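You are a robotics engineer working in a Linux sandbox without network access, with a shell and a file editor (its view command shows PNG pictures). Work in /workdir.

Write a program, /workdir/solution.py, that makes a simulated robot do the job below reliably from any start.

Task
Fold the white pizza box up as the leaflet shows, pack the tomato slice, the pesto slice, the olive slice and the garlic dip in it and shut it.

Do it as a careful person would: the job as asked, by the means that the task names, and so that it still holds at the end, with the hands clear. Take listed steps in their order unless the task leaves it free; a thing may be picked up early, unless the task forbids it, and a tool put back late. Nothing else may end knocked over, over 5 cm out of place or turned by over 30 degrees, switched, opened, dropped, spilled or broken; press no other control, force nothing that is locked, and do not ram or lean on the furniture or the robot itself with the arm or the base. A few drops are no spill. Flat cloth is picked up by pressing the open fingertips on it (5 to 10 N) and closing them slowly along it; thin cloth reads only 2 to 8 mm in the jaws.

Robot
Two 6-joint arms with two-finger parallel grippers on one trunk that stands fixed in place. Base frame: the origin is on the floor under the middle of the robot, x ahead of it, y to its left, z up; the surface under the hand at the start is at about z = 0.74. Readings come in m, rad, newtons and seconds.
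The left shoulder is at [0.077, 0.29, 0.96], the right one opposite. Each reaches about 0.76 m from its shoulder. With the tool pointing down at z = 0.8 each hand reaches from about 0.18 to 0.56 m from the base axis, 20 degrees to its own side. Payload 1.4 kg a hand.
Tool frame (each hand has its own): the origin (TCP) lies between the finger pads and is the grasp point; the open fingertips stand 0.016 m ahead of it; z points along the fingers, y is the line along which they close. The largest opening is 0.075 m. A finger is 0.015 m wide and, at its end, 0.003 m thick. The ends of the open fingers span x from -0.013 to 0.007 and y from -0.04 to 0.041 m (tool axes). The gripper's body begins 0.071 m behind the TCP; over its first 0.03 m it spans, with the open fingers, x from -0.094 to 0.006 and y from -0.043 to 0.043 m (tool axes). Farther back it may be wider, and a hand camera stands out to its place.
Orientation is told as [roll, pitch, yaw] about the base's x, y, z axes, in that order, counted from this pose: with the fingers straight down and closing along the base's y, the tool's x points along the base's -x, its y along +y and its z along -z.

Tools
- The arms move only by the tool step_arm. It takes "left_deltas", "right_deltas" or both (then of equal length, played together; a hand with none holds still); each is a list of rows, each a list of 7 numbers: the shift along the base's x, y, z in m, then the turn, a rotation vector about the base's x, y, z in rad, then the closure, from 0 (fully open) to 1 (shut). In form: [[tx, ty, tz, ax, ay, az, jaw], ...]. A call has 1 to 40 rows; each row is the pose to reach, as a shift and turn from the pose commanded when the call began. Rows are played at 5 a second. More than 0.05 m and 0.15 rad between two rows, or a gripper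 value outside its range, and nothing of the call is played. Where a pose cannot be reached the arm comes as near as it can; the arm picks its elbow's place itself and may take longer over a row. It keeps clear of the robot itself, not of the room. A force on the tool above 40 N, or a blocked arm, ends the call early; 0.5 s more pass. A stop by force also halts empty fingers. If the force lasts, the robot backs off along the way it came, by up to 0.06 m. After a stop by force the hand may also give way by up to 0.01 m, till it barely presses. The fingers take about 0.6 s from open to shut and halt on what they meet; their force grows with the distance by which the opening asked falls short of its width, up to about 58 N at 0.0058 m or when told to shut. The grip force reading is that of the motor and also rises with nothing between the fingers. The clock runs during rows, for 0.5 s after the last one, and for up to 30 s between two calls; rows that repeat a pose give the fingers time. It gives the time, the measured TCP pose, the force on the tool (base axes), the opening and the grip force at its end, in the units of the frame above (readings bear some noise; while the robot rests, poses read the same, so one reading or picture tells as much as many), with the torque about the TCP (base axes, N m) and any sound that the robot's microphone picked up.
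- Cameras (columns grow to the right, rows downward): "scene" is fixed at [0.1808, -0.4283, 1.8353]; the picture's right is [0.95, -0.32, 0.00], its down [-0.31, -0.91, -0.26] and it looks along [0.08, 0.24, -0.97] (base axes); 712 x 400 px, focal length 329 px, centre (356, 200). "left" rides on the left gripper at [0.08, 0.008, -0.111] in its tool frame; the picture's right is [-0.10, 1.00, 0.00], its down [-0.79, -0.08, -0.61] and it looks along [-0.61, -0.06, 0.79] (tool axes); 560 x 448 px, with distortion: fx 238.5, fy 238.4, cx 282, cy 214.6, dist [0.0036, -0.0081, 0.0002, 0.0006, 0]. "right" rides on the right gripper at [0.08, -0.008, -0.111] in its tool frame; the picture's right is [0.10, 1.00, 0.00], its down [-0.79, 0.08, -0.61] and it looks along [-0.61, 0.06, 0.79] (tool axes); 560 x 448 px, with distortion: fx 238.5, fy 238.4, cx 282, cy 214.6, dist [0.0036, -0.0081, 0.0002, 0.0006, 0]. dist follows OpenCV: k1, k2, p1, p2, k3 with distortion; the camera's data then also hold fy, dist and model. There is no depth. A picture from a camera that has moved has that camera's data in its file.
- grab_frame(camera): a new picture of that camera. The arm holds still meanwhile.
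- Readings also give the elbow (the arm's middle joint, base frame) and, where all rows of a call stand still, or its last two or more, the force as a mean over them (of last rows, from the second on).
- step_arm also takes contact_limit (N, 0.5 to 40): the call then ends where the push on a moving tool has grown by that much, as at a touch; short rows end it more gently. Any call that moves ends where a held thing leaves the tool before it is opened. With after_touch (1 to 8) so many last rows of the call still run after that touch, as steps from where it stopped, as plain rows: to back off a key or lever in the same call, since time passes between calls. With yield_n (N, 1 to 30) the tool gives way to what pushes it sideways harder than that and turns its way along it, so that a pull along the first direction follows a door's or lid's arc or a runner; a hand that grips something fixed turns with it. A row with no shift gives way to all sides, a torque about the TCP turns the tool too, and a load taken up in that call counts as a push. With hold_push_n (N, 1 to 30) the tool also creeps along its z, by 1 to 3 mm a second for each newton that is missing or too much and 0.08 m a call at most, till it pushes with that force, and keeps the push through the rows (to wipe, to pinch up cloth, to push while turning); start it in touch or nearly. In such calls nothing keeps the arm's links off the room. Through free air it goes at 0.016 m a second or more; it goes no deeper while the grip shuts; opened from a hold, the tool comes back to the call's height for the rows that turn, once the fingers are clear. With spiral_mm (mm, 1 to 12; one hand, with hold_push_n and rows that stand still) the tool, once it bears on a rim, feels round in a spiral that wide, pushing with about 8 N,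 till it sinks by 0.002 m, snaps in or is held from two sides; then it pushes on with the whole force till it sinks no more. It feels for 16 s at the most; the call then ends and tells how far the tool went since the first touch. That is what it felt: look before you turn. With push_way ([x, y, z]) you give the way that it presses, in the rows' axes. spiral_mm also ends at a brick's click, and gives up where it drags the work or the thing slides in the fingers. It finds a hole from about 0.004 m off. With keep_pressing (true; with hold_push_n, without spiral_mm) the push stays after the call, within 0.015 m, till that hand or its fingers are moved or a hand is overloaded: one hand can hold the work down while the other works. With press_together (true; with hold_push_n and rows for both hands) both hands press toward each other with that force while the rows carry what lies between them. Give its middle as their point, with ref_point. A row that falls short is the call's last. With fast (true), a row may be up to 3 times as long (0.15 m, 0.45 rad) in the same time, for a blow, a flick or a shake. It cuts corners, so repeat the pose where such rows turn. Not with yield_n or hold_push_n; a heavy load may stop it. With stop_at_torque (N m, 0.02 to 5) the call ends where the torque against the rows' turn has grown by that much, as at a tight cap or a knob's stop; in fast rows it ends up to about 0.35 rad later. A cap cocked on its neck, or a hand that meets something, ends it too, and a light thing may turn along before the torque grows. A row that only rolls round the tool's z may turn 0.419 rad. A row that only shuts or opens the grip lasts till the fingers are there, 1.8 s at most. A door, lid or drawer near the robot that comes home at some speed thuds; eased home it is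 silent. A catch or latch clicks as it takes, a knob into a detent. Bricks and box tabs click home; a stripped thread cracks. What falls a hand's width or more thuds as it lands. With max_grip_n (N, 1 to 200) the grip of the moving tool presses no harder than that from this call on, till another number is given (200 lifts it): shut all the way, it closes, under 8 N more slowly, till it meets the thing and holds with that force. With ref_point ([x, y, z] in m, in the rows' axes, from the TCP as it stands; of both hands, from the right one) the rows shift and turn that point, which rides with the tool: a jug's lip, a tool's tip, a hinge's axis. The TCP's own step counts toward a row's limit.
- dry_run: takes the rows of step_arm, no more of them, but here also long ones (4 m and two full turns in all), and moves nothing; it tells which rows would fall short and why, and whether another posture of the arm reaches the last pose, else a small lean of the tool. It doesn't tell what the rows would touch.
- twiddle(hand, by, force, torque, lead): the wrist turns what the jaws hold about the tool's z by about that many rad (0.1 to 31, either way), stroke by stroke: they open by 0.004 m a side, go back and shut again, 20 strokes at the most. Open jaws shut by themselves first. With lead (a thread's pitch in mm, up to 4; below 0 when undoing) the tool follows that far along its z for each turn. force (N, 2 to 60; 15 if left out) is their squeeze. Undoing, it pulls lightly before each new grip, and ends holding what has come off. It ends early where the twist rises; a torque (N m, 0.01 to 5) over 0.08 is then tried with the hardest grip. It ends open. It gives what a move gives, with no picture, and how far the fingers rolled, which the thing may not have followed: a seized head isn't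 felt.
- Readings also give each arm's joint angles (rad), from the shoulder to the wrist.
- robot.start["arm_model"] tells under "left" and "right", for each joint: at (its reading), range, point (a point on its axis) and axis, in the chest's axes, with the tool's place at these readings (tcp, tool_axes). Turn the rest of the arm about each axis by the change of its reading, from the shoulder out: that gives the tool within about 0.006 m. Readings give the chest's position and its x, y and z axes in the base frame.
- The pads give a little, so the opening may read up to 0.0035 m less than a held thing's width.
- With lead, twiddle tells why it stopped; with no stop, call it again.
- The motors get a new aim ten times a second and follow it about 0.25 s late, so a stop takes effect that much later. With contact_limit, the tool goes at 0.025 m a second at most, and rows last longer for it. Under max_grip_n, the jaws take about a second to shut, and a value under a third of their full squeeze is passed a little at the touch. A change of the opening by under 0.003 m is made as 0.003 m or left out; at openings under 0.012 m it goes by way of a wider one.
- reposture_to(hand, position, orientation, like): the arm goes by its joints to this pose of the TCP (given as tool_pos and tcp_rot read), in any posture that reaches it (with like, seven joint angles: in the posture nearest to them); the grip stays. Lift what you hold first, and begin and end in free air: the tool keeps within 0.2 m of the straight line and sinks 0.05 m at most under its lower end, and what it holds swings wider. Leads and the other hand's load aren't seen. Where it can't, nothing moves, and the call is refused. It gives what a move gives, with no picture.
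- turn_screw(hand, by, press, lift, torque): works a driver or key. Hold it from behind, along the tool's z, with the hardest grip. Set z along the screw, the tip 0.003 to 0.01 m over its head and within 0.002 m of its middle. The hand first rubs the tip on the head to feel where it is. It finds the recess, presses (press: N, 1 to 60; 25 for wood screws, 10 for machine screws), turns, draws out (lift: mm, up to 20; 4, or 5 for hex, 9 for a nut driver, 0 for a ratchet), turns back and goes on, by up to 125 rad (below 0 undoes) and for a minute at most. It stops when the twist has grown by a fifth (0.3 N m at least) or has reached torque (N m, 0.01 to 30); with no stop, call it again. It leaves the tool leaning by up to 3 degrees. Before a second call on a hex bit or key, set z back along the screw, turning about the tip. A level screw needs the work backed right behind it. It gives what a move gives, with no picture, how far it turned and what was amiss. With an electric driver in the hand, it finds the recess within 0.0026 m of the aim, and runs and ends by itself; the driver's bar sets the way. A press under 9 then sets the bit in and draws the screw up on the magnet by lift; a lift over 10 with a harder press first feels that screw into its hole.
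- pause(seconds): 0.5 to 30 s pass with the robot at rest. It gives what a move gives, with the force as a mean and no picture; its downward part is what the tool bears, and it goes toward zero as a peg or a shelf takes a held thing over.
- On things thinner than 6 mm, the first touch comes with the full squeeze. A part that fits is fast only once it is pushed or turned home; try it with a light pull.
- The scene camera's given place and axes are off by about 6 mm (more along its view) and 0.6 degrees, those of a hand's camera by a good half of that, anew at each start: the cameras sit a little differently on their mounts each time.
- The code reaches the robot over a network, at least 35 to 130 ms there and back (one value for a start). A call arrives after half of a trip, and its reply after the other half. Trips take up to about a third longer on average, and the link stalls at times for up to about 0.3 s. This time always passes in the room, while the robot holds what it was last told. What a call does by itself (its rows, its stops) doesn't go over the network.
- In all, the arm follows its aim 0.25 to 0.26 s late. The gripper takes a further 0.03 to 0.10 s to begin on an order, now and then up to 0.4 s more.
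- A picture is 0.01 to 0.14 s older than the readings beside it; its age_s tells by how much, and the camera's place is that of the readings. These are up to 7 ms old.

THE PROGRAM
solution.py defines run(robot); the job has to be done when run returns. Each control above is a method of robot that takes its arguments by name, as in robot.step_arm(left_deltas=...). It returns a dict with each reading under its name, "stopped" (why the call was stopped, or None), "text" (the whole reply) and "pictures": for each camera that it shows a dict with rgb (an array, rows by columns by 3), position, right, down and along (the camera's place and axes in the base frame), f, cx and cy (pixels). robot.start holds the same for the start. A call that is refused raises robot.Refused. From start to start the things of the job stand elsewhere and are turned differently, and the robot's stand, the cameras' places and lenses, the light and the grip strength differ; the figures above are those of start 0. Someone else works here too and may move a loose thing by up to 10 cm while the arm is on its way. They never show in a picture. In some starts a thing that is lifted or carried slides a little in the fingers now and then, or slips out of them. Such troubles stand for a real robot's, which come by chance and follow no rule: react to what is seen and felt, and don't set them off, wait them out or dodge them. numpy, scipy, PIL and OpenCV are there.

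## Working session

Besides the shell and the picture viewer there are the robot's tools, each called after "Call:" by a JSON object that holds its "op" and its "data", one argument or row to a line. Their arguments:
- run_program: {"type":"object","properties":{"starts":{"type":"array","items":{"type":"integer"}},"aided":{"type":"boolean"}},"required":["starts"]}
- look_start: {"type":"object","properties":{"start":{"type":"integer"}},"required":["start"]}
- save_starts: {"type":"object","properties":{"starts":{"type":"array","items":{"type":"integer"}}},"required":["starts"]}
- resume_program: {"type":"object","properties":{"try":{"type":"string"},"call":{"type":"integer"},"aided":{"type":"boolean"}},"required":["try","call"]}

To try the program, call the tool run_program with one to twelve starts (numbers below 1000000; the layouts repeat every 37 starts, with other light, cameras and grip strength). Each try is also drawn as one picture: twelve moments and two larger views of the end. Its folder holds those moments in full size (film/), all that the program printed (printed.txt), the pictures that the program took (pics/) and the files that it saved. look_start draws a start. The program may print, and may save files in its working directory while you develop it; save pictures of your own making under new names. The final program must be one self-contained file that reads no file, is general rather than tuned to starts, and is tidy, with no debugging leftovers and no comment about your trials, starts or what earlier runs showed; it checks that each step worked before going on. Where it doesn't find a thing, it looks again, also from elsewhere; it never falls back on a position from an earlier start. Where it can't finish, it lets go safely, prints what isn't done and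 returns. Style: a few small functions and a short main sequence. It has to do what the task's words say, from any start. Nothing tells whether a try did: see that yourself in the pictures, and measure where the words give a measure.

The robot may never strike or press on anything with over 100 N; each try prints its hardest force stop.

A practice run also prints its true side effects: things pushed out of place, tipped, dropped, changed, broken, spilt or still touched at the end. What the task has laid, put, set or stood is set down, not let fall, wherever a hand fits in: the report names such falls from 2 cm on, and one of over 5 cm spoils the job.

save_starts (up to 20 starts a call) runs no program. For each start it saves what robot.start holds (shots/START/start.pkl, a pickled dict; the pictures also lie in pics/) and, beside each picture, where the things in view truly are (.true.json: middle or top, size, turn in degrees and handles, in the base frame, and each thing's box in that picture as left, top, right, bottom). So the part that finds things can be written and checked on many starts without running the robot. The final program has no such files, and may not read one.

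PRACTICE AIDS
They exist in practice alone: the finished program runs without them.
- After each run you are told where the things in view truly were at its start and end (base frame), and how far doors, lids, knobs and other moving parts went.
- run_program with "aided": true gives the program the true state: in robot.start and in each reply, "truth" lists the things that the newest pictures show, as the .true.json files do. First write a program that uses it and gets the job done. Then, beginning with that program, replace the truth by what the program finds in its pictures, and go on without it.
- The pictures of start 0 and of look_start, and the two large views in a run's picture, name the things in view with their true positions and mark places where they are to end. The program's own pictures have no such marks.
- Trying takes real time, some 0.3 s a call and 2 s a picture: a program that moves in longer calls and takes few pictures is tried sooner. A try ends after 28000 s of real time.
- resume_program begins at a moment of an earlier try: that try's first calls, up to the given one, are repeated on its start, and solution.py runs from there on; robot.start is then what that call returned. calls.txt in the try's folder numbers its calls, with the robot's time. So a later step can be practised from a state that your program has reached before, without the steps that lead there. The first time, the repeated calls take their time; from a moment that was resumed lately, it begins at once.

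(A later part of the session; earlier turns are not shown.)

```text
truly, at the start (base frame, m): white pizza box middle [0.489, -0.209, 0.741], turned -178.0 degrees; tomato slice middle [0.404, 0.312, 0.749], turned 76.0 degrees; white pizza box inside top [0.489, -0.211, 0.743], turned -178.0 degrees; pesto slice middle [0.407, 0.156, 0.749], turned -32.0 degrees; olive slice middle [0.286, -0.09, 0.749], turned -174.0 degrees; garlic dip middle [0.585, 0.104, 0.751], turned -164.0 degrees; white pizza box right front ear middle [0.366, -0.092, 0.741], turned to -0.0 degrees (shut 90.0, open 0.0); white pizza box right side middle [0.371, -0.214, 0.741], turned to 0.0 degrees (shut 90.0, open 0.0); white pizza box front wall middle [0.484, -0.086, 0.741], turned to -0.0 degrees (shut 90.0, open 0.0); white pizza box wall top middle [0.483, -0.056, 0.741], turned to -0.0 degrees (shut 90.0, open 0.0); white pizza box inner wall middle [0.482, -0.027, 0.741], turned to -0.0 degrees (shut 90.0, open 0.0); white pizza box right back ear middle [0.376, -0.337, 0.741], turned to 0.0 degrees (shut 90.0, open 0.0); white pizza box back wall middle [0.494, -0.333, 0.741], turned to -0.0 degrees (shut 90.0, open 0.0); white pizza box left front ear middle [0.602, -0.082, 0.741], turned to -0.0 degrees (shut 90.0, open 0.0); white pizza box left side middle [0.607, -0.205, 0.741], turned to 0.0 degrees (shut 90.0, open 0.0); white pizza box right lid wing middle [0.391, -0.458, 0.741], turned to 0.0 degrees (shut 90.0, open 0.0)
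truly, at the end (base frame, m): white pizza box middle [0.395, -0.085, 0.741], turned -178.0 degrees; tomato slice middle [0.451, -0.106, 0.752], turned 2.0 degrees; white pizza box inside top [0.395, -0.087, 0.743], turned -178.0 degrees; pesto slice middle [0.339, -0.111, 0.752], turned 3.0 degrees; olive slice middle [0.391, -0.062, 0.752], turned -176.0 degrees; garlic dip middle [0.393, -0.15, 0.754], turned 153.0 degrees; white pizza box lid middle [0.403, -0.282, 0.83], turned to 47.1 degrees (shut 90.0, open 0.0); white pizza box right lid wing middle [0.315, -0.269, 0.844], turned to 88.8 degrees (shut 90.0, open 0.0); white pizza box lid flap middle [0.404, -0.313, 0.922], turned to 80.7 degrees (shut 90.0, open 0.0); white pizza box left lid wing middle [0.49, -0.262, 0.844], turned to 87.7 degrees (shut 90.0, open 0.0); white pizza box right back ear middle [0.336, -0.183, 0.769], turned to 86.7 degrees (shut 90.0, open 0.0); white pizza box left back ear middle [0.462, -0.176, 0.769], turned to 88.9 degrees (shut 90.0, open 0.0); white pizza box back wall middle [0.4, -0.208, 0.747], turned to 11.3 degrees (shut 90.0, open 0.0); white pizza box right side middle [0.303, -0.089, 0.768], turned to 88.8 degrees (shut 90.0, open 0.0); white pizza box left side middle [0.487, -0.082, 0.768], turned to 88.6 degrees (shut 90.0, open 0.0); white pizza box wall top middle [0.391, 0.008, 0.795], turned to 77.9 degrees (shut 90.0, open 0.0)
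truly, parts that move: white pizza box right front ear turns from 90 (shut) to 0 (open) degrees: -0 at the start, -27.8 to 145.7 on the way, 89.6 at the end; white pizza box right side turns from 90 (shut) to 0 (open) degrees: 0 at the start, 0 to 148.1 on the way, 88.8 at the end; white pizza box front wall turns from 90 (shut) to 0 (open) degrees: -0 at the start, -0.1 to 90.6 on the way, 89.6 at the end; white pizza box wall top turns from 90 (shut) to 0 (open) degrees: -0 at the start, -0.1 to 80.3 on the way, 77.9 at the end; white pizza box inner wall turns from 90 (shut) to 0 (open) degrees: -0 at the start, -0 to 124.2 on the way, 101.1 at the end; white pizza box right back ear turns from 90 (shut) to 0 (open) degrees: 0 at the start, -27.8 to 146.4 on the way, 86.7 at the end; white pizza box back wall turns from 90 (shut) to 0 (open) degrees: -0 at the start, -0.3 to 48.7 on the way, 11.3 at the end; white pizza box left front ear turns from 90 (shut) to 0 (open) degrees: -0 at the start, -6.1 to 149.4 on the way, 89.6 at the end
==============================================================================================================================================================================================================================================================================================================================================================================================================================================================================================================================================================================================================================================================================================================================================================================================================================================================================================================================================================================================================================================================================================================================================================================================================================================================================================================================================================================================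=====================================================================================================================================================================================================================================================================================================================================================================================================================================================================================================================================================================================================================================================================================================================================================================================================================================================================================================================================================================================================================================================================================================================================================================================================

start 49: the program ran to its end; ended at 1710 s after 644 calls; force stops 3, the hardest at 50 N; side effects: order slice3 broken; picture: runs/081_start49/film.png
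truly, at the start (base frame, m): white pizza box middle [0.491, -0.165, 0.741], turned 173.0 degrees; tomato slice middle [0.349, 0.11, 0.749], turned 122.0 degrees; white pizza box inside top [0.491, -0.167, 0.743], turned 173.0 degrees; pesto slice middle [0.313, 0.307, 0.749], turned 21.0 degrees; olive slice middle [0.508, 0.21, 0.749], turned 3.0 degrees; garlic dip middle [0.507, 0.345, 0.751], turned 65.0 degrees; white pizza box right side middle [0.374, -0.152, 0.741], turned to 0.0 degrees (shut 90.0, open 0.0); white pizza box right front ear middle [0.388, -0.03, 0.741], turned to -0.0 degrees (shut 90.0, open 0.0); white pizza box right back ear middle [0.36, -0.274, 0.741], turned to 0.0 degrees (shut 90.0, open 0.0); white pizza box front wall middle [0.506, -0.043, 0.741], turned to -0.0 degrees (shut 90.0, open 0.0); white pizza box wall top middle [0.509, -0.013, 0.741], turned to -0.0 degrees (shut 90.0, open 0.0); white pizza box inner wall middle [0.512, 0.016, 0.741], turned to -0.0 degrees (shut 90.0, open 0.0); white pizza box back wall middle [0.477, -0.288, 0.741], turned to -0.0 degrees (shut 90.0, open 0.0); white pizza box right lid wing middle [0.356, -0.396, 0.741], turned to 0.0 degrees (shut 90.0, open 0.0); white pizza box left side middle [0.609, -0.179, 0.741], turned to 0.0 degrees (shut 90.0, open 0.0); white pizza box left front ear middle [0.623, -0.057, 0.741], turned to -0.0 degrees (shut 90.0, open 0.0)
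truly, at the end (base frame, m): white pizza box middle [0.395, -0.091, 0.741], turned 179.0 degrees; tomato slice middle [0.447, -0.101, 0.751], turned 1.0 degrees; white pizza box inside top [0.395, -0.093, 0.743], turned 179.0 degrees; pesto slice middle [0.335, -0.099, 0.752], turned 2.0 degrees; olive slice middle [0.389, -0.072, 0.749], turned 2.0 degrees; garlic dip middle [0.392, -0.161, 0.754], turned 33.0 degrees; white pizza box right lid wing middle [0.304, -0.268, 0.845], turned to 88.1 degrees (shut 90.0, open 0.0); white pizza box lid flap middle [0.391, -0.316, 0.925], turned to 78.6 degrees (shut 90.0, open 0.0); white pizza box lid middle [0.392, -0.286, 0.831], turned to 47.8 degrees (shut 90.0, open 0.0); white pizza box right back ear middle [0.331, -0.183, 0.769], turned to 89.9 degrees (shut 90.0, open 0.0); white pizza box right side middle [0.303, -0.089, 0.768], turned to 88.8 degrees (shut 90.0, open 0.0); white pizza box left lid wing middle [0.48, -0.271, 0.845], turned to 88.5 degrees (shut 90.0, open 0.0); white pizza box back wall middle [0.393, -0.214, 0.747], turned to 11.7 degrees (shut 90.0, open 0.0); white pizza box left back ear middle [0.456, -0.185, 0.769], turned to 90.5 degrees (shut 90.0, open 0.0); white pizza box wall top middle [0.397, 0.002, 0.795], turned to 82.5 degrees (shut 90.0, open 0.0); white pizza box left side middle [0.487, -0.093, 0.768], turned to 88.8 degrees (shut 90.0, open 0.0)
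truly, parts that move: white pizza box right side turns from 90 (shut) to 0 (open) degrees: 0 at the start, 0 to 138 on the way, 88.8 at the end; white pizza box right front ear turns from 90 (shut) to 0 (open) degrees: -0 at the start, -5 to 142.6 on the way, 89.6 at the end; white pizza box right back ear turns from 90 (shut) to 0 (open) degrees: 0 at the start, -5.2 to 151.1 on the way, 89.9 at the end; white pizza box front wall turns from 90 (shut) to 0 (open) degrees: -0 at the start, -0.1 to 90.6 on the way, 89.5 at the end; white pizza box wall top turns from 90 (shut) to 0 (open) degrees: -0 at the start, -0.1 to 85 on the way, 82.5 at the end; white pizza box inner wall turns from 90 (shut) to 0 (open) degrees: -0 at the start, -0.1 to 123.7 on the way, 96.7 at the end; white pizza box back wall turns from 90 (shut) to 0 (open) degrees: -0 at the start, -0.2 to 53.4 on the way, 11.7 at the end; white pizza box right lid wing turns from 90 (shut) to 0 (open) degrees: 0 at the start, 0 to 148.3 on the way, 88.1 at the end
=========================================================================================================================================================================================================================================================================================================================================================================================================================================================================================================================================================================================================================================================================================================================================================================================================================================================================================================================================================================================================================================================================================================================================================================================================================================================================================================================================================================================================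==========================================================================================================================================================================================================================================================================================================================================================================================================================================================================================================================================================================================================================================================================================================================================================================================================================================================================================================================================================================================================================================================================================================================================================================================

start 53: the program crashed; ended at 1668 s after 642 calls; force stops 1, the hardest at 52 N; side effects: none; picture: runs/081_start53/film.png
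truly, at the start (base frame, m): white pizza box middle [0.389, -0.138, 0.741], turned 172.0 degrees; tomato slice middle [0.422, 0.136, 0.749], turned 82.0 degrees; white pizza box inside top [0.389, -0.139, 0.743], turned 172.0 degrees; pesto slice middle [0.345, 0.231, 0.749], turned 108.0 degrees; olive slice middle [0.561, 0.091, 0.749], turned 76.0 degrees; garlic dip middle [0.665, 0.252, 0.751], turned -143.0 degrees; white pizza box right front ear middle [0.289, 0.0, 0.741], turned to -0.0 degrees (shut 90.0, open 0.0); white pizza box right side middle [0.272, -0.121, 0.741], turned to 0.0 degrees (shut 90.0, open 0.0); white pizza box front wall middle [0.406, -0.016, 0.741], turned to -0.0 degrees (shut 90.0, open 0.0); white pizza box wall top middle [0.411, 0.014, 0.741], turned to -0.0 degrees (shut 90.0, open 0.0); white pizza box inner wall middle [0.415, 0.043, 0.741], turned to -0.0 degrees (shut 90.0, open 0.0); white pizza box right back ear middle [0.255, -0.243, 0.741], turned to 0.0 degrees (shut 90.0, open 0.0); white pizza box back wall middle [0.372, -0.26, 0.741], turned to -0.0 degrees (shut 90.0, open 0.0); white pizza box left front ear middle [0.523, -0.033, 0.741], turned to -0.0 degrees (shut 90.0, open 0.0); white pizza box left side middle [0.506, -0.154, 0.741], turned to 0.0 degrees (shut 90.0, open 0.0); white pizza box left back ear middle [0.489, -0.276, 0.741], turned to 0.0 degrees (shut 90.0, open 0.0)
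truly, at the end (base frame, m): white pizza box middle [0.391, 0.022, 0.741], turned -157.0 degrees; tomato slice middle [0.445, 0.022, 0.752], turned 20.0 degrees; white pizza box inside top [0.392, 0.021, 0.743], turned -157.0 degrees; pesto slice middle [0.347, -0.021, 0.752], turned 26.0 degrees; olive slice middle [0.383, 0.037, 0.752], turned 22.0 degrees; garlic dip middle [0.418, -0.048, 0.754], turned 150.0 degrees; white pizza box right lid wing middle [0.378, -0.169, 0.849], turned to 89.8 degrees (shut 90.0, open 0.0); white pizza box wall top middle [0.354, 0.108, 0.795], turned to 86.7 degrees (shut 90.0, open 0.0); white pizza box lid flap middle [0.474, -0.171, 0.933], turned to 75.0 degrees (shut 90.0, open 0.0); white pizza box front wall middle [0.353, 0.111, 0.768], turned to 89.5 degrees (shut 90.0, open 0.0); white pizza box inner wall middle [0.356, 0.105, 0.769], turned to 92.5 degrees (shut 90.0, open 0.0); white pizza box right front ear middle [0.297, 0.084, 0.768], turned to 89.6 degrees (shut 90.0, open 0.0); white pizza box lid middle [0.465, -0.15, 0.837], turned to 51.0 degrees (shut 90.0, open 0.0); white pizza box right back ear middle [0.371, -0.09, 0.768], turned to 86.9 degrees (shut 90.0, open 0.0); white pizza box left side middle [0.476, 0.058, 0.768], turned to 89.0 degrees (shut 90.0, open 0.0); white pizza box right side middle [0.307, -0.014, 0.768], turned to 89.1 degrees (shut 90.0, open 0.0)
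truly, parts that move: white pizza box right front ear turns from 90 (shut) to 0 (open) degrees: -0 at the start, -23.8 to 142.6 on the way, 89.6 at the end; white pizza box right side turns from 90 (shut) to 0 (open) degrees: 0 at the start, 0 to 146.5 on the way, 89.1 at the end; white pizza box front wall turns from 90 (shut) to 0 (open) degrees: -0 at the start, -0.2 to 90.6 on the way, 89.5 at the end; white pizza box wall top turns from 90 (shut) to 0 (open) degrees: -0 at the start, -0.1 to 89.5 on the way, 86.7 at the end; white pizza box inner wall turns from 90 (shut) to 0 (open) degrees: -0 at the start, -0 to 124.8 on the way, 92.5 at the end; white pizza box right back ear turns from 90 (shut) to 0 (open) degrees: 0 at the start, -24.1 to 146.5 on the way, 86.9 at the end; white pizza box back wall turns from 90 (shut) to 0 (open) degrees: -0 at the start, -0.3 to 39.7 on the way, 13.5 at the end; white pizza box left front ear turns from 90 (shut) to 0 (open) degrees: -0 at the start, -8 to 152.5 on the way, 89.6 at the end
2.4]} MISHAP the box is not to be seen | g75/0 F-1,0,0 box380,-16,-10 
   seek right 37/420 -> 89/344 [-17.   49.6 -11.7]
{see 603 r 37/420 [ 11.3 -71.8  12.4]}    seek right 7/147 -> 12/91 [ -47.1 -100.4   -5.8]
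{see 607 r 7/147 [ 11.3 -71.8  12.4] back wall 9+11}    seek right 3/118 -> 155/320 [-12.2  71.2 -12.5]
shifted [387.3 -92.6   2.2] | g73/0 F1,0,-1 box388,-91,2 
hold 3.0 [0.3 0.5 1.2] [! 628  20 (right hand): the force on the tool passed its limit at 52 N ] tucked [ 34.3 -54.4 128.2] | nan 78 81 nan 90 g0/0 F2,-2,7 box407,-65,15 
   seek right 15/163 -> 31/216 [52.  93.9  0.5]
{see 637 r 15/163 [  -2.5 -115.6  -19.9]}    seek right 29/85 -> 41/81 [101.4  -5.9  -1.3]
{see 641 r 29/85 [  -0.1 -123.5  -21.3] back wall 14+50} -> 64 50 | 14 51 75 86 90 g75/0 F0,1,0 box391,22,23 
MISHAP the lid does not stay shut | g75/0 F0,1,0 box391,22,23 
Traceback (most recent call last):
  File "solution.py", line 1594, in do
    step(job, *details)
    ~~~~^^^^^^^^^^^^^^^
  File "solution.py", line 1328, in shut_lid
    raise Failed("the lid does not stay shut")
<run_path>.Failed: the lid does not stay shut

During handling of the above exception, another exception occurred:

Traceback (most recent call last):
  File "solution.py", line 1686, in run
    _run(Spy(robot)); print('=' * 2600)
    ~~~~^^^^^^^^^^^^
  File "solution.py", line 1624, in run
    do(job, shut_lid)
    ~~^^^^^^^^^^^^^^^
  File "solution.py", line 1603, in do
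    job.look("right")
    ~~~~~~~~^^^^^^^^^
  File "solution.py", line 810, in look
    best = np.argmin(np.sum(1 / (known + told + 2), 1))
                     ~~~~~~^^^^^^^^^^^^^^^^^^^^^^^^^^^
numpy.exceptions.AxisError: axis 1 is out of bounds for array of dimension 1

start 14: the program ran to its end; ended at 2085 s after 798 calls; force stops 1, the hardest at 40 N; side effects: slice box lid is still touched; picture: runs/081_start14/film.png
truly, at the start (base frame, m): white pizza box middle [0.434, -0.385, 0.741], turned 175.0 degrees; tomato slice middle [0.358, 0.06, 0.749], turned -32.0 degrees; white pizza box inside top [0.433, -0.386, 0.743], turned 175.0 degrees; pesto slice middle [0.589, -0.084, 0.749], turned -131.0 degrees; olive slice middle [0.629, 0.153, 0.749], turned -18.0 degrees; garlic dip middle [0.379, -0.059, 0.751], turned 125.0 degrees; white pizza box right front ear middle [0.328, -0.252, 0.741], turned to -0.0 degrees (shut 90.0, open 0.0); white pizza box front wall middle [0.445, -0.262, 0.741], turned to -0.0 degrees (shut 90.0, open 0.0); white pizza box right side middle [0.316, -0.374, 0.741], turned to 0.0 degrees (shut 90.0, open 0.0); white pizza box wall top middle [0.448, -0.232, 0.741], turned to -0.0 degrees (shut 90.0, open 0.0); white pizza box inner wall middle [0.451, -0.203, 0.741], turned to -0.0 degrees (shut 90.0, open 0.0); white pizza box left front ear middle [0.563, -0.274, 0.741], turned to -0.0 degrees (shut 90.0, open 0.0); white pizza box right back ear middle [0.304, -0.496, 0.741], turned to 0.0 degrees (shut 90.0, open 0.0); white pizza box left side middle [0.551, -0.396, 0.741], turned to 0.0 degrees (shut 90.0, open 0.0); white pizza box back wall middle [0.422, -0.507, 0.741], turned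 to -0.0 degrees (shut 90.0, open 0.0); white pizza box left back ear middle [0.539, -0.518, 0.741], turned to 0.0 degrees (shut 90.0, open 0.0)
truly, at the end (base frame, m): white pizza box middle [0.382, -0.089, 0.741], turned -178.0 degrees; tomato slice middle [0.438, -0.091, 0.752], turned -2.0 degrees; white pizza box inside top [0.382, -0.091, 0.743], turned -178.0 degrees; pesto slice middle [0.322, -0.101, 0.752], turned -173.0 degrees; olive slice middle [0.38, -0.068, 0.752], turned 3.0 degrees; garlic dip middle [0.384, -0.16, 0.754], turned 81.0 degrees; white pizza box lid middle [0.384, -0.154, 0.865], turned to 58.4 degrees (shut 90.0, open 0.0); white pizza box right lid wing middle [0.294, -0.138, 0.856], turned to 83.8 degrees (shut 90.0, open 0.0); white pizza box lid flap middle [0.382, -0.082, 0.93], turned to 83.3 degrees (shut 90.0, open 0.0); white pizza box right back ear middle [0.319, -0.172, 0.769], turned to 115.4 degrees (shut 90.0, open 0.0); white pizza box back wall middle [0.385, -0.196, 0.766], turned to 66.5 degrees (shut 90.0, open 0.0); white pizza box left lid wing middle [0.47, -0.132, 0.856], turned to 90.4 degrees (shut 90.0, open 0.0); white pizza box left back ear middle [0.451, -0.165, 0.768], turned to 121.6 degrees (shut 90.0, open 0.0); white pizza box right side middle [0.29, -0.092, 0.768], turned to 88.7 degrees (shut 90.0, open 0.0); white pizza box left side middle [0.474, -0.086, 0.768], turned to 89.0 degrees (shut 90.0, open 0.0); white pizza box wall top middle [0.379, 0.005, 0.795], turned to 86.8 degrees (shut 90.0, open 0.0)
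truly, parts that move: white pizza box right front ear turns from 90 (shut) to 0 (open) degrees: -0 at the start, -29.5 to 147 on the way, 89.6 at the end; white pizza box front wall turns from 90 (shut) to 0 (open) degrees: -0 at the start, -0.2 to 90.5 on the way, 89.5 at the end; white pizza box right side turns from 90 (shut) to 0 (open) degrees: 0 at the start, 0 to 148.7 on the way, 88.7 at the end; white pizza box wall top turns from 90 (shut) to 0 (open) degrees: -0 at the start, -0 to 89.2 on the way, 86.8 at the end; white pizza box inner wall turns from 90 (shut) to 0 (open) degrees: -0 at the start, -0 to 121.2 on the way, 92.3 at the end; white pizza box left front ear turns from 90 (shut) to 0 (open) degrees: -0 at the start, -11.4 to 147.5 on the way, 89.6 at the end; white pizza box right back ear turns from 90 (shut) to 0 (open) degrees: 0 at the start, -30 to 145.6 on the way, 115.4 at the end; white pizza box left side turns from 90 (shut) to 0 (open) degrees: 0 at the start, 0 to 141.6 on the way, 89 at the end
========================================================================================================================================================================================================================================================================================================================================================================================================================================================================================================================================================================================================================================================================================================================================================================================================================================================================================================================================================================================================================================================================================================================================================================================================================================================================================================================================================================================================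===========================================================================================================================================================================================================================================================================================================================================================================================================================================================================================================================================================================================================================================================================================================================================================================================================================================================================================================================================================================================================================================================================================================================================================================================

start 47: the program ran to its end; ended at 1595 s after 630 calls; force stops 0; side effects: none; picture: runs/081_start47/film.png
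truly, at the start (base frame, m): white pizza box middle [0.449, -0.251, 0.741], turned 169.0 degrees; tomato slice middle [0.435, 0.062, 0.749], turned 157.0 degrees; white pizza box inside top [0.448, -0.252, 0.743], turned 169.0 degrees; pesto slice middle [0.339, 0.167, 0.749], turned 177.0 degrees; olive slice middle [0.532, 0.21, 0.749], turned 94.0 degrees; garlic dip middle [0.247, -0.073, 0.751], turned -59.0 degrees; white pizza box right front ear middle [0.357, -0.108, 0.741], turned to -0.0 degrees (shut 90.0, open 0.0); white pizza box right side middle [0.333, -0.228, 0.741], turned to 0.0 degrees (shut 90.0, open 0.0); white pizza box front wall middle [0.473, -0.13, 0.741], turned to -0.0 degrees (shut 90.0, open 0.0); white pizza box wall top middle [0.478, -0.1, 0.741], turned to -0.0 degrees (shut 90.0, open 0.0); white pizza box inner wall middle [0.484, -0.072, 0.741], turned to -0.0 degrees (shut 90.0, open 0.0); white pizza box right back ear middle [0.309, -0.348, 0.741], turned to 0.0 degrees (shut 90.0, open 0.0); white pizza box back wall middle [0.425, -0.372, 0.741], turned to -0.0 degrees (shut 90.0, open 0.0); white pizza box left front ear middle [0.588, -0.153, 0.741], turned to -0.0 degrees (shut 90.0, open 0.0); white pizza box left side middle [0.565, -0.273, 0.741], turned to 0.0 degrees (shut 90.0, open 0.0); white pizza box right lid wing middle [0.296, -0.47, 0.741], turned to 0.0 degrees (shut 90.0, open 0.0)
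truly, at the end (base frame, m): white pizza box middle [0.4, -0.098, 0.741], turned -179.0 degrees; tomato slice middle [0.456, -0.126, 0.752], turned -178.0 degrees; white pizza box inside top [0.4, -0.1, 0.743], turned -179.0 degrees; pesto slice middle [0.348, -0.123, 0.752], turned -178.0 degrees; olive slice middle [0.4, -0.074, 0.752], turned 2.0 degrees; garlic dip middle [0.401, -0.168, 0.754], turned -79.0 degrees; white pizza box right back ear middle [0.34, -0.193, 0.768], turned to 90.7 degrees (shut 90.0, open 0.0); white pizza box back wall middle [0.402, -0.195, 0.768], turned to 90.4 degrees (shut 90.0, open 0.0); white pizza box left back ear middle [0.464, -0.19, 0.768], turned to 91.1 degrees (shut 90.0, open 0.0); white pizza box right lid wing middle [0.312, -0.102, 0.77], turned to 88.0 degrees (shut 90.0, open 0.0); white pizza box right side middle [0.308, -0.101, 0.768], turned to 89.5 degrees (shut 90.0, open 0.0); white pizza box lid middle [0.4, -0.103, 0.791], turned to 91.7 degrees (shut 90.0, open 0.0); white pizza box wall top middle [0.398, -0.005, 0.795], turned to 86.8 degrees (shut 90.0, open 0.0); white pizza box right front ear middle [0.335, -0.006, 0.768], turned to 89.6 degrees (shut 90.0, open 0.0); white pizza box front wall middle [0.398, -0.002, 0.768], turned to 89.5 degrees (shut 90.0, open 0.0); white pizza box inner wall middle [0.398, -0.009, 0.769], turned to 92.4 degrees (shut 90.0, open 0.0)
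truly, parts that move: white pizza box right front ear turns from 90 (shut) to 0 (open) degrees: -0 at the start, -28.4 to 144.8 on the way, 89.6 at the end; white pizza box right side turns from 90 (shut) to 0 (open) degrees: 0 at the start, 0 to 148.4 on the way, 89.5 at the end; white pizza box front wall turns from 90 (shut) to 0 (open) degrees: -0 at the start, -0.2 to 90.5 on the way, 89.5 at the end; white pizza box wall top turns from 90 (shut) to 0 (open) degrees: -0 at the start, -0.1 to 88.7 on the way, 86.8 at the end; white pizza box inner wall turns from 90 (shut) to 0 (open) degrees: -0 at the start, -0 to 122.1 on the way, 92.4 at the end; white pizza box right back ear turns from 90 (shut) to 0 (open) degrees: 0 at the start, -28.9 to 144.9 on the way, 90.7 at the end; white pizza box back wall turns from 90 (shut) to 0 (open) degrees: -0 at the start, -0.3 to 90.4 on the way, 90.4 at the end; white pizza box left front ear turns from 90 (shut) to 0 (open) degrees: -0 at the start, -9.3 to 148.5 on the way, 89.6 at the end
===============================================================================================================================================================================================================================================================================================================================================================================================================================================================================================================================================================================================================================================================================================================================================================================================================================================================================================================================================================================================================================================================================================================================================================================================================================================================================================================================================================================================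====================================================================================================================================================================================================================================================================================================================================================================================================================================================================================================================================================================================================================================================================================================================================================================================================================================================================================================================================================================================================================================================================================================================================================================================================

start 43: the program ran to its end; ended at 1501 s after 596 calls; force stops 0; side effects: none; picture: runs/081_start43/film.png
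truly, at the start (base frame, m): white pizza box middle [0.388, -0.128, 0.741], turned -154.0 degrees; tomato slice middle [0.269, 0.141, 0.749], turned -174.0 degrees; white pizza box inside top [0.388, -0.129, 0.743], turned -154.0 degrees; pesto slice middle [0.26, 0.364, 0.749], turned -144.0 degrees; olive slice middle [0.568, 0.151, 0.749], turned -164.0 degrees; garlic dip middle [0.41, 0.23, 0.751], turned 164.0 degrees; white pizza box wall top middle [0.322, 0.01, 0.741], turned to -0.0 degrees (shut 90.0, open 0.0); white pizza box inner wall middle [0.309, 0.037, 0.741], turned to -0.0 degrees (shut 90.0, open 0.0); white pizza box front wall middle [0.334, -0.017, 0.741], turned to -0.0 degrees (shut 90.0, open 0.0); white pizza box right front ear middle [0.228, -0.068, 0.741], turned to -0.0 degrees (shut 90.0, open 0.0); white pizza box right side middle [0.281, -0.179, 0.741], turned to 0.0 degrees (shut 90.0, open 0.0); white pizza box left front ear middle [0.441, 0.034, 0.741], turned to -0.0 degrees (shut 90.0, open 0.0); white pizza box left side middle [0.494, -0.077, 0.741], turned to 0.0 degrees (shut 90.0, open 0.0); white pizza box back wall middle [0.441, -0.239, 0.741], turned to -0.0 degrees (shut 90.0, open 0.0); white pizza box right back ear middle [0.334, -0.289, 0.741], turned to 0.0 degrees (shut 90.0, open 0.0); white pizza box left back ear middle [0.547, -0.187, 0.741], turned to 0.0 degrees (shut 90.0, open 0.0)
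truly, at the end (base frame, m): white pizza box middle [0.378, -0.081, 0.741], turned -179.0 degrees; tomato slice middle [0.433, -0.103, 0.752], turned -180.0 degrees; white pizza box inside top [0.378, -0.083, 0.743], turned -179.0 degrees; pesto slice middle [0.325, -0.105, 0.752], turned -179.0 degrees; olive slice middle [0.378, -0.056, 0.752], turned -180.0 degrees; garlic dip middle [0.379, -0.151, 0.754], turned 116.0 degrees; white pizza box right back ear middle [0.316, -0.176, 0.768], turned to 89.5 degrees (shut 90.0, open 0.0); white pizza box back wall middle [0.379, -0.179, 0.768], turned to 87.6 degrees (shut 90.0, open 0.0); white pizza box left back ear middle [0.441, -0.174, 0.768], turned to 89.5 degrees (shut 90.0, open 0.0); white pizza box lid middle [0.378, -0.089, 0.796], turned to 91.4 degrees (shut 90.0, open 0.0); white pizza box right lid wing middle [0.291, -0.086, 0.775], turned to 91.5 degrees (shut 90.0, open 0.0); white pizza box right side middle [0.286, -0.082, 0.768], turned to 89.5 degrees (shut 90.0, open 0.0); white pizza box wall top middle [0.377, 0.012, 0.795], turned to 88.4 degrees (shut 90.0, open 0.0); white pizza box right front ear middle [0.314, 0.011, 0.768], turned to 89.6 degrees (shut 90.0, open 0.0); white pizza box front wall middle [0.377, 0.015, 0.768], turned to 89.5 degrees (shut 90.0, open 0.0); white pizza box inner wall middle [0.377, 0.008, 0.769], turned to 90.8 degrees (shut 90.0, open 0.0)
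truly, parts that move: white pizza box wall top turns from 90 (shut) to 0 (open) degrees: -0 at the start, -0.1 to 90.1 on the way, 88.4 at the end; white pizza box inner wall turns from 90 (shut) to 0 (open) degrees: -0 at the start, -0.1 to 124.6 on the way, 90.8 at the end; white pizza box front wall turns from 90 (shut) to 0 (open) degrees: -0 at the start, -0.1 to 90.5 on the way, 89.5 at the end; white pizza box right front ear turns from 90 (shut) to 0 (open) degrees: -0 at the start, -27.8 to 146 on the way, 89.6 at the end; white pizza box right side turns from 90 (shut) to 0 (open) degrees: 0 at the start, 0 to 148.2 on the way, 89.5 at the end; white pizza box left front ear turns from 90 (shut) to 0 (open) degrees: -0 at the start, -10.2 to 148.2 on the way, 89.6 at the end; white pizza box left side turns from 90 (shut) to 0 (open) degrees: 0 at the start, 0 to 141 on the way, 89.5 at the end; white pizza box back wall turns from 90 (shut) to 0 (open) degrees: -0 at the start, -0.5 to 87.6 on the way, 87.6 at the end
=========================================================================================================================================================================================================================================================================================================================================================================================================================================================================================================================================================================================================================================================================================================================================================================================================================================================================================================================================================================================================================================================================================================================================================================================================================================================================================================================================================================================================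==========================================================================================================================================================================================================================================================================================================================================================================================================================================================================================================================================================================================================================================================================================================================================================================================================================================================================================================================================================================================================================================================================================================================================================================================

start 54: the program ran to its end; ended at 1423 s after 555 calls; force stops 2, the hardest at 47 N; side effects: none; picture: runs/081_start54/film.png
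truly, at the start (base frame, m): white pizza box middle [0.411, -0.225, 0.741], turned -155.0 degrees; tomato slice middle [0.248, 0.057, 0.749], turned -168.0 degrees; white pizza box inside top [0.411, -0.226, 0.743], turned -155.0 degrees; pesto slice middle [0.299, 0.264, 0.749], turned 119.0 degrees; olive slice middle [0.444, 0.127, 0.749], turned -87.0 degrees; garlic dip middle [0.362, 0.039, 0.751], turned -154.0 degrees; white pizza box right side middle [0.304, -0.275, 0.741], turned to 0.0 degrees (shut 90.0, open 0.0); white pizza box front wall middle [0.359, -0.113, 0.741], turned to -0.0 degrees (shut 90.0, open 0.0); white pizza box right front ear middle [0.252, -0.164, 0.741], turned to -0.0 degrees (shut 90.0, open 0.0); white pizza box wall top middle [0.346, -0.086, 0.741], turned to -0.0 degrees (shut 90.0, open 0.0); white pizza box inner wall middle [0.333, -0.059, 0.741], turned to -0.0 degrees (shut 90.0, open 0.0); white pizza box left side middle [0.518, -0.175, 0.741], turned to 0.0 degrees (shut 90.0, open 0.0); white pizza box left front ear middle [0.466, -0.064, 0.741], turned to -0.0 degrees (shut 90.0, open 0.0); white pizza box back wall middle [0.463, -0.337, 0.741], turned to -0.0 degrees (shut 90.0, open 0.0); white pizza box right back ear middle [0.356, -0.386, 0.741], turned to 0.0 degrees (shut 90.0, open 0.0); white pizza box left back ear middle [0.57, -0.286, 0.741], turned to 0.0 degrees (shut 90.0, open 0.0)
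truly, at the end (base frame, m): white pizza box middle [0.376, -0.091, 0.741], turned 177.0 degrees; tomato slice middle [0.442, -0.074, 0.752], turned 177.0 degrees; white pizza box inside top [0.376, -0.092, 0.743], turned 177.0 degrees; pesto slice middle [0.312, -0.067, 0.752], turned -3.0 degrees; olive slice middle [0.377, -0.069, 0.752], turned 177.0 degrees; garlic dip middle [0.373, -0.16, 0.754], turned 155.0 degrees; white pizza box lid flap middle [0.368, -0.276, 0.942], turned to 79.9 degrees (shut 90.0, open 0.0); white pizza box right lid wing middle [0.281, -0.244, 0.855], turned to 87.9 degrees (shut 90.0, open 0.0); white pizza box lid middle [0.368, -0.266, 0.845], turned to 54.0 degrees (shut 90.0, open 0.0); white pizza box left lid wing middle [0.457, -0.252, 0.855], turned to 88.5 degrees (shut 90.0, open 0.0); white pizza box right back ear middle [0.309, -0.18, 0.768], turned to 91.9 degrees (shut 90.0, open 0.0); white pizza box back wall middle [0.371, -0.212, 0.75], turned to 17.7 degrees (shut 90.0, open 0.0); white pizza box left back ear middle [0.435, -0.186, 0.769], turned to 91.3 degrees (shut 90.0, open 0.0); white pizza box right side middle [0.284, -0.086, 0.768], turned to 89.0 degrees (shut 90.0, open 0.0); white pizza box wall top middle [0.38, 0.003, 0.795], turned to 78.6 degrees (shut 90.0, open 0.0); white pizza box right front ear middle [0.318, 0.006, 0.769], turned to 89.6 degrees (shut 90.0, open 0.0)
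truly, parts that move: white pizza box right side turns from 90 (shut) to 0 (open) degrees: 0 at the start, 0 to 148.6 on the way, 89 at the end; white pizza box front wall turns from 90 (shut) to 0 (open) degrees: -0 at the start, -0.1 to 90.5 on the way, 89.6 at the end; white pizza box right front ear turns from 90 (shut) to 0 (open) degrees: -0 at the start, -28.8 to 145.5 on the way, 89.6 at the end; white pizza box wall top turns from 90 (shut) to 0 (open) degrees: -0 at the start, -0.1 to 80.8 on the way, 78.6 at the end; white pizza box inner wall turns from 90 (shut) to 0 (open) degrees: -0 at the start, -0.1 to 125.4 on the way, 100.4 at the end; white pizza box left side turns from 90 (shut) to 0 (open) degrees: 0 at the start, 0 to 141.2 on the way, 88.7 at the end; white pizza box left front ear turns from 90 (shut) to 0 (open) degrees: -0 at the start, -10.7 to 149 on the way, 89.6 at the end; white pizza box back wall turns from 90 (shut) to 0 (open) degrees: -0 at the start, -0.3 to 42.7 on the way, 17.7 at the end
========================================================================================================================================================================================================================================================================================================================================================================================================================================================================================================================================================================================================================================================================================================================================================================================================================================================================================================================================================================================================================================================================================================================================================================================================================================================================================================================================================================================================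===========================================================================================================================================================================================================================================================================================================================================================================================================================================================================================================================================================================================================================================================================================================================================================================================================================================================================================================================================================================================================================================================================================================================================================================================
```

```bash
cd /workdir; grep -l FORCED runs/081_*/printed.txt; ls src; wc -l src/*.py; cat src/g_two.py
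```

```text
runs/081_start14/printed.txt
runs/081_start38/printed.txt
runs/081_start48/printed.txt
runs/081_start53/printed.txt
a_arm.py
b_box.py
c_see.py
d_find.py
e_job.py
f_fold.py
g_two.py
h_food.py
m_main.py
y_dev.py
  241 src/a_arm.py
   97 src/b_box.py
  269 src/c_see.py
  123 src/d_find.py
  195 src/e_job.py
  158 src/f_fold.py
  245 src/g_two.py
  243 src/h_food.py
   56 src/m_main.py
   59 src/y_dev.py
 1686 total


# ---------------------------------------------------------------- one hand holds the box, the other folds

SHUT_TIP = np.array([(x, s * y, z) for xs, y, z in (((-6, 6), 3, TIP), ((-20, 6), 7, 0)) for x in xs for s in (1, -1)])
HEEL = np.array([-93, 0, -64.7])             # the corner of the gripper's body that lies behind the fingers
ROLL = ["front wall", "wall top", "inner wall"]


def side_of(hand):
    return 1 if hand == "left" else -1


def hold(job, hand, y, z=CARD, press=20, lean=22):
    """Presses the box onto the table with the shut fingertips, leaning away from the other hand. Gives the way out."""
    def aim(height, push, rot):
        return Aim(job.at(0, y, z + height), rot, 4, push=-push * Z)

    rot = reachable(job, hand, job.at(0, y), [facing(job.yaw, job.way(0, lean * side_of(hand)))],
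                    lambda rot: [aim(0, press, rot), aim(85, 0, rot)])
    job.approach(hand, aim(85, 0, rot)._replace(gap=OPEN))
    job.arms[hand].move([aim(85, 0, rot)] * 3)
    level = land(job.arms[hand], lambda height, push: aim(height, push, rot), press)
    note(None, f'hold {level:.1f} {job.arms[hand].miss(aim(level, press, rot)) @ turn(Z, job.yaw)}', end=' ')
    return [aim(level, press / 2, rot), aim(level + 3, 0, rot), aim(80, 0, rot)]


def sweep(job, name, spot, rot, angles, force):
    """Aims that lower the shut fingertips behind a panel and push it, at a spot on it, through these angles."""
    def aim(angle, push=0, height=0):
        origin, frame = job.panel(name, {name: angle})
        normal = frame[:, 2]
        reach = ((SHUT_TIP - (0, 0, TIP)) @ rot.T @ normal).max()
        return Aim(origin + frame @ (*spot, -CARD / 2) - reach * normal + height * Z, rot, 0, push=push * normal)

    return [aim(angles[0] - 14, height=38), aim(angles[0] - 14)] + [aim(angle, force) for angle in angles]


def fold_ear(job, hand, name, bend):
    """Sweeps an ear round its crease and holds it bent."""
    arm, spot = job.arms[hand], np.sign(PANELS[name].hinge) * (125, 137)

    def path(rot):
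        return sweep(job, name, spot, rot, np.linspace(job.sight.angle(name), bend, 16), 1.5)

    rots = [facing(job.yaw - side_of(hand) * 90, job.way(x, 30 * side_of(hand))) for x in (0, 10)]
    first = path(reachable(job, hand, path(DOWN)[0].point, rots, path))[0]
    job.approach(hand, first._replace(point=first.point + 8 * Z, gap=OPEN))
    bending = path(first.rot)
    arm.move(bending[:1] * 3 + bending[1:], speed=100, wait=9)
    note(job, f'{name} miss {arm.miss(bending[-1])}', name, PANELS[name].parent, hand=hand)
    arm.move(sweep(job, name, spot, first.rot, np.linspace(85, bend, 6), 0)[::-1], speed=100)
    job.sight.expect(name, 0.6 * bend, 8)


def fold_front_ear(job, side):
    """The right hand holds a side wall upright, the left one folds its ear in."""
    wall, ear, sign = side + " side", side + " front ear", 1 if side == "far" else -1
    for _ in range(3):
        grasp = take_wall(job, wall, [-65 * sign], [30 * sign])
        job.sight.expect(wall, 90, 2)
        fold_ear(job, "left", ear, 146)
        job.rest("left")
        let_wall_go(job, wall, grasp)
        job.sight.expect(wall, 88, 3)
        job.sight.loosen(5, 2)
        job.look("right", [ear])
        note(job, f'-> {job.sight.angle(ear):.0f}', ear, wall)
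        if job.sight.angle(ear) > 76:
            return
    raise Failed(f"the {ear} does not stay in")


def fold_back_ears(job):
    """The left hand holds the floor down, the right one folds the ears in."""
    names = [side + " back ear" for side in ("far", "near")]
    for _ in range(3):
        job.rest("right")
        leave = hold(job, "left", 35)
        for name in names:
            if job.sight.angle(name) < 76:
                fold_ear(job, "right", name, 144)
        job.arms["left"].move(leave)
        job.rest("left")
        job.sight.loosen(4, 2)
        job.look("right", names)
        note(job, f'-> {[round(job.sight.angle(name)) for name in names]}', *names)
        if min(map(job.sight.angle, names)) > 76:
            return
    raise Failed("the back ears do not stay in")


def roll_aim(job, x, tilt, wall, top, inner, radius, lean, push, spare):
    """The inner fingertip pushes on the inner wall; the outer one stands off the front wall by spare."""
    origin, frame = job.panel("inner wall", dict(zip(ROLL, (wall, top, inner))))
    point, forward = origin + frame @ (x, 156.5 + radius, -CARD / 2 - 1.5), job.way(0, 1)
    gap = np.clip(((job.at(0, 98 + 53 * cos(wall) + spare) - point) @ forward - 1.5) / cos(lean), 0, OPEN)
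    force = push * frame[:, 2]
    if spare <= 0 and wall > 89:
        force = force * Z - 3 * forward
    return Aim(point, turn(forward, tilt) @ facing(job.yaw, lean * forward), gap, (-3, -gap / 2 - 1.5, TIP), force)


def roll_over(job):
    """Lifts the front wall by its free end and rolls that over the ears; False if the hand was stopped."""
    arm, (wall, top, inner) = job.arms["left"], map(job.sight.angle, ROLL)
    keys = [(-55, 20, 90, 25, 75, 37, 22, 7, 2), (-58, 23, 90, 30, 115, 36, 6, 7, 0), (-58, 23, 90, 55, 120, 34, 0, 0, -1)]
    if wall + top + inner < 60:
        keys = [(0, 0, wall + 8, top, inner + 5, 42, 43, 2, -30), (-20, 3, 45, top + 8, inner + 12, 38, 40, 4, -20),
                (-45, 12, 90, 20, inner + 30, 37, 30, 5, 10)] + keys
        edge, rot = 96.5 + 53 * cos(wall) + 57.5 * cos(wall + top + inner), roll_aim(job, *keys[0]).rot
        job.approach("left", Aim(job.at(0, edge + 25, 75), rot))
        scoop = [Aim(job.at(0, edge + out, z), rot, 0) for out, z in ((25, 60),) * 3 + ((22, 5), (10, 4), (-3, 5))]
    else:
        keys = [(-45, 12, 90, 22, 62, 37, 36, 6, 0)] + keys
        scoop = [Aim(job.at(-45, y, z), roll_aim(job, *keys[0]).rot, OPEN, (-3, OPEN / 2 + 1.5, TIP), job.way(0, -push))
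                 for y, z, push in ((158, 75, 0), (152, 22, 0), (125, 28, 4), (108, 33, 7), (100, 33, 8))]
        job.approach("left", scoop[0])
        scoop.append(roll_aim(job, *keys[0])._replace(push=job.way(0, -6, -5)))
    if not arm.move(scoop, speed=100):
        return False
    note(job, 'scooped', *ROLL, hand='left', end=' ')
    return arm.move([roll_aim(job, *key) for a, b in zip(keys, keys[1:]) for key in np.linspace(a, b, 7)[1:]], speed=70, grip=25)


def press_tabs(job):
    """The fingers draw the inner wall over the slots; then the gripper's heel presses on it till both tabs click home."""
    arm = job.arms["left"]

    def heel(push, gap, height=0):
        aims = [Aim(job.at(55, 92.5, 58 + height), facing(job.yaw, job.way(lean, 0)), gap, HEEL, -push * Z) for lean in range(26, 18, -1)]
        return max(aims, key=lambda aim: min(arm.margin([aim._replace(push=-29 * Z), aim._replace(push=0 * Z)]), 0.03))

    for _ in range(10):
        arm.move([heel(0, 0, 4), heel(0, 0, 12)], speed=20, wait=0.6, grip=58)
        note(job, 'lift', *ROLL, hand='left', end=' ')
        for push, grip in ((8, 25), (28, 25), (28, 10), (28, 4), (31, 4)) * int(arm.gap < 10.5):
            if not arm.clicks:
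                arm.move([heel(push, 0)], speed=40, wait=1, grip=grip)
        if arm.clicks:
            arm.move([heel(28, 11)], wait=1.6)
        if arm.clicks or arm.gap > 45:
            break
        wider = arm.gap + 5
        arm.move([heel(0, wider, 12)] * 2 + [heel(0, wider, 3)], speed=60, wait=0.2)
    note(job, f'clicks {arm.clicks}', *ROLL, hand='left')
    gap, away = (25, job.at(-55, 92, 75)) if arm.clicks else (60, job.at(-55, 77, 100))
    arm.move([heel(10 * bool(arm.clicks), arm.gap + 2)] + [heel(0, gap, 5)] * 3 + [Aim(away, facing(job.yaw), gap)], speed=100)


def roll_front(job):
    """The right hand holds the floor down, the left one rolls the front wall over and locks it."""
    if sum(map(job.sight.angle, ROLL)) > 250:
        return
    job.rest("left")
    leave = hold(job, "right", -40, press=24)
    job.arms["left"].clicks = 0
    if roll_over(job):
        press_tabs(job)
    else:
        job.let_go("left")
    job.arms["right"].move(leave)
    locked = job.arms["left"].clicks > 0
    for name, angle in zip(ROLL, (90, 88, 92) if locked else (55, 28, 72)):
        job.sight.expect(name, angle, 2 if locked else 10)
    job.rest("left")
    job.sight.loosen(4, 2)
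    job.look("right", ROLL)
    note(job, f'-> {[round(job.sight.angle(name)) for name in ROLL]}', *ROLL)
    if sum(map(job.sight.angle, ROLL)) < 250:
        raise Failed("the front wall's tabs do not lock")


def raise_lid(job):
    """Takes the lid by its flap and swings it up together with the back wall."""
    def aim(grasp, angle, gap=0, out=0):
        held, hinge, pivot = pinch_aims("flap", grasp, job.place)(2, 0, gap, 15), job.way(-1, 0), job.at(0, -96.5, CARD / 2)
        rot = turn(hinge, min(angle * 0.8, 42)) @ held.rot
        return Aim(pivot + turn(hinge, angle) @ (held.point - pivot) - out * rot[:, 2], rot, gap, (held.at[0], 0, TIP))

    arm = job.arms["right"]
    job.rest("right")
    leave = hold(job, "left", 35)
    grasp = take_wall(job, "flap", (-20, 0, 20), later=lambda grasp: [aim(grasp, 90), aim(grasp, 45, 40, 50)])
    arm.move([aim(grasp, angle) for angle in np.linspace(0, 88, 13)], speed=120, wait=1)
    note(job, f'up {arm.miss(aim(grasp, 90))}', 'back wall', 'lid', 'flap')
    arm.move([aim(grasp, angle) for angle in np.linspace(88, 45, 6)] + [aim(grasp, 45, 40)] * 3 + [aim(grasp, 45, 40, 50)], speed=120)
    job.arms["left"].move(leave)
    for name, angle, spread in (("back wall", 25, 10), ("lid", 0, 3.9), ("flap", 80, 3.9)):
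        job.sight.expect(name, angle, spread)
    job.rest("left")
    job.sight.loosen(4, 2)
    job.look("right", ["back wall", "lid"])
    note(job, f"-> {job.sight.angle('back wall'):.0f} {job.sight.angle('lid'):.0f}", 'back wall', 'lid', 'flap')
    if job.sight.angle("back wall") < 10:
        raise Failed("the lid does not stay raised")


def lid_aim(job, wall, lid, radius, lean, off, push=1.5):
    """The shut fingertips stand off the lid's outer face, with back wall and lid at these angles."""
    origin, frame = job.panel("lid", {"back wall": wall, "lid": lid})
    return Aim(origin + frame @ (0, -149.5 - radius, -off), facing(job.yaw, job.way(-15, -lean)), 0, push=push * frame[:, 2])


def tuck_lid(job):
    """The left fingers hold the front wall and guide the flap in, while the right ones push the lid over; False if it jams."""
    arm, wall, lid = job.arms["right"], job.sight.angle("back wall"), job.sight.angle("lid")
    job.rest("right")
    leave = hold(job, "left", 90.5, 55, press=12, lean=26)
    job.travel("right", lid_aim(job, wall, lid, 215, 35, 35, 0))
    keys = [(wall, lid, 165, 35, 10), (90, lid, 165, 30, 5), (90, 45, 140, 22, 3), (90, 82, 110, 20, 2)]
    path = [lid_aim(job, wall, lid, 165, 35, 35, 0)]
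    path += [lid_aim(job, *key) for a, b in zip(keys, keys[1:]) for key in np.linspace(a, b, 9)[1:]]
    tucked = arm.move(path, speed=100, wait=0.4) and np.linalg.norm(arm.miss(path[-1])) < 20
    note(job, f'tucked {arm.miss(path[-1])}', 'back wall', 'lid', 'flap', 'far wing', 'near wing')
    if not tucked:
        arm.move(path[8::-1], speed=100)
    job.arms["left"].move(leave)
    job.rest("left")
    return tucked


def press_lid(job):
    """Presses the tucked lid home; False if the fingers find nothing to bear on."""
    arm, pushes = job.arms["right"], [lid_aim(job, 90, 90, 130, 15, 1.5, push) for push in (4, 10, 18, 5)]
    for aim in pushes[:3]:
        arm.move([aim], speed=60, wait=1)
    borne = np.linalg.norm(arm.miss(pushes[2])) < 20
    note(job, f'push {arm.miss(pushes[2])}', 'back wall', 'lid', 'flap', 'far wing', 'near wing')
    arm.move(pushes[3:], speed=60, wait=8)
    arm.move([lid_aim(job, 90, 90, 130, 15, off, 0) for off in (1.5, 40)], speed=40, wait=3)
    return borne


def shut_lid(job):
    if job.sight.angle("back wall") + job.sight.angle("lid") > 174:
        return
    shut = tuck_lid(job) and press_lid(job)
    for name, angle in (("back wall", 90 if shut else 20), ("lid", 90 if shut else 45)):
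        job.sight.expect(name, angle, 8)
    job.sight.loosen(8, 2)
    job.look("right", ["back wall", "lid"])
    note(job, f"-> {job.sight.angle('back wall'):.0f} {job.sight.angle('lid'):.0f}", 'back wall', 'lid', 'flap', 'far wing', 'near wing')
    if job.sight.angle("back wall") + job.sight.angle("lid") <= 174:
        raise Failed("the lid does not stay shut")
```

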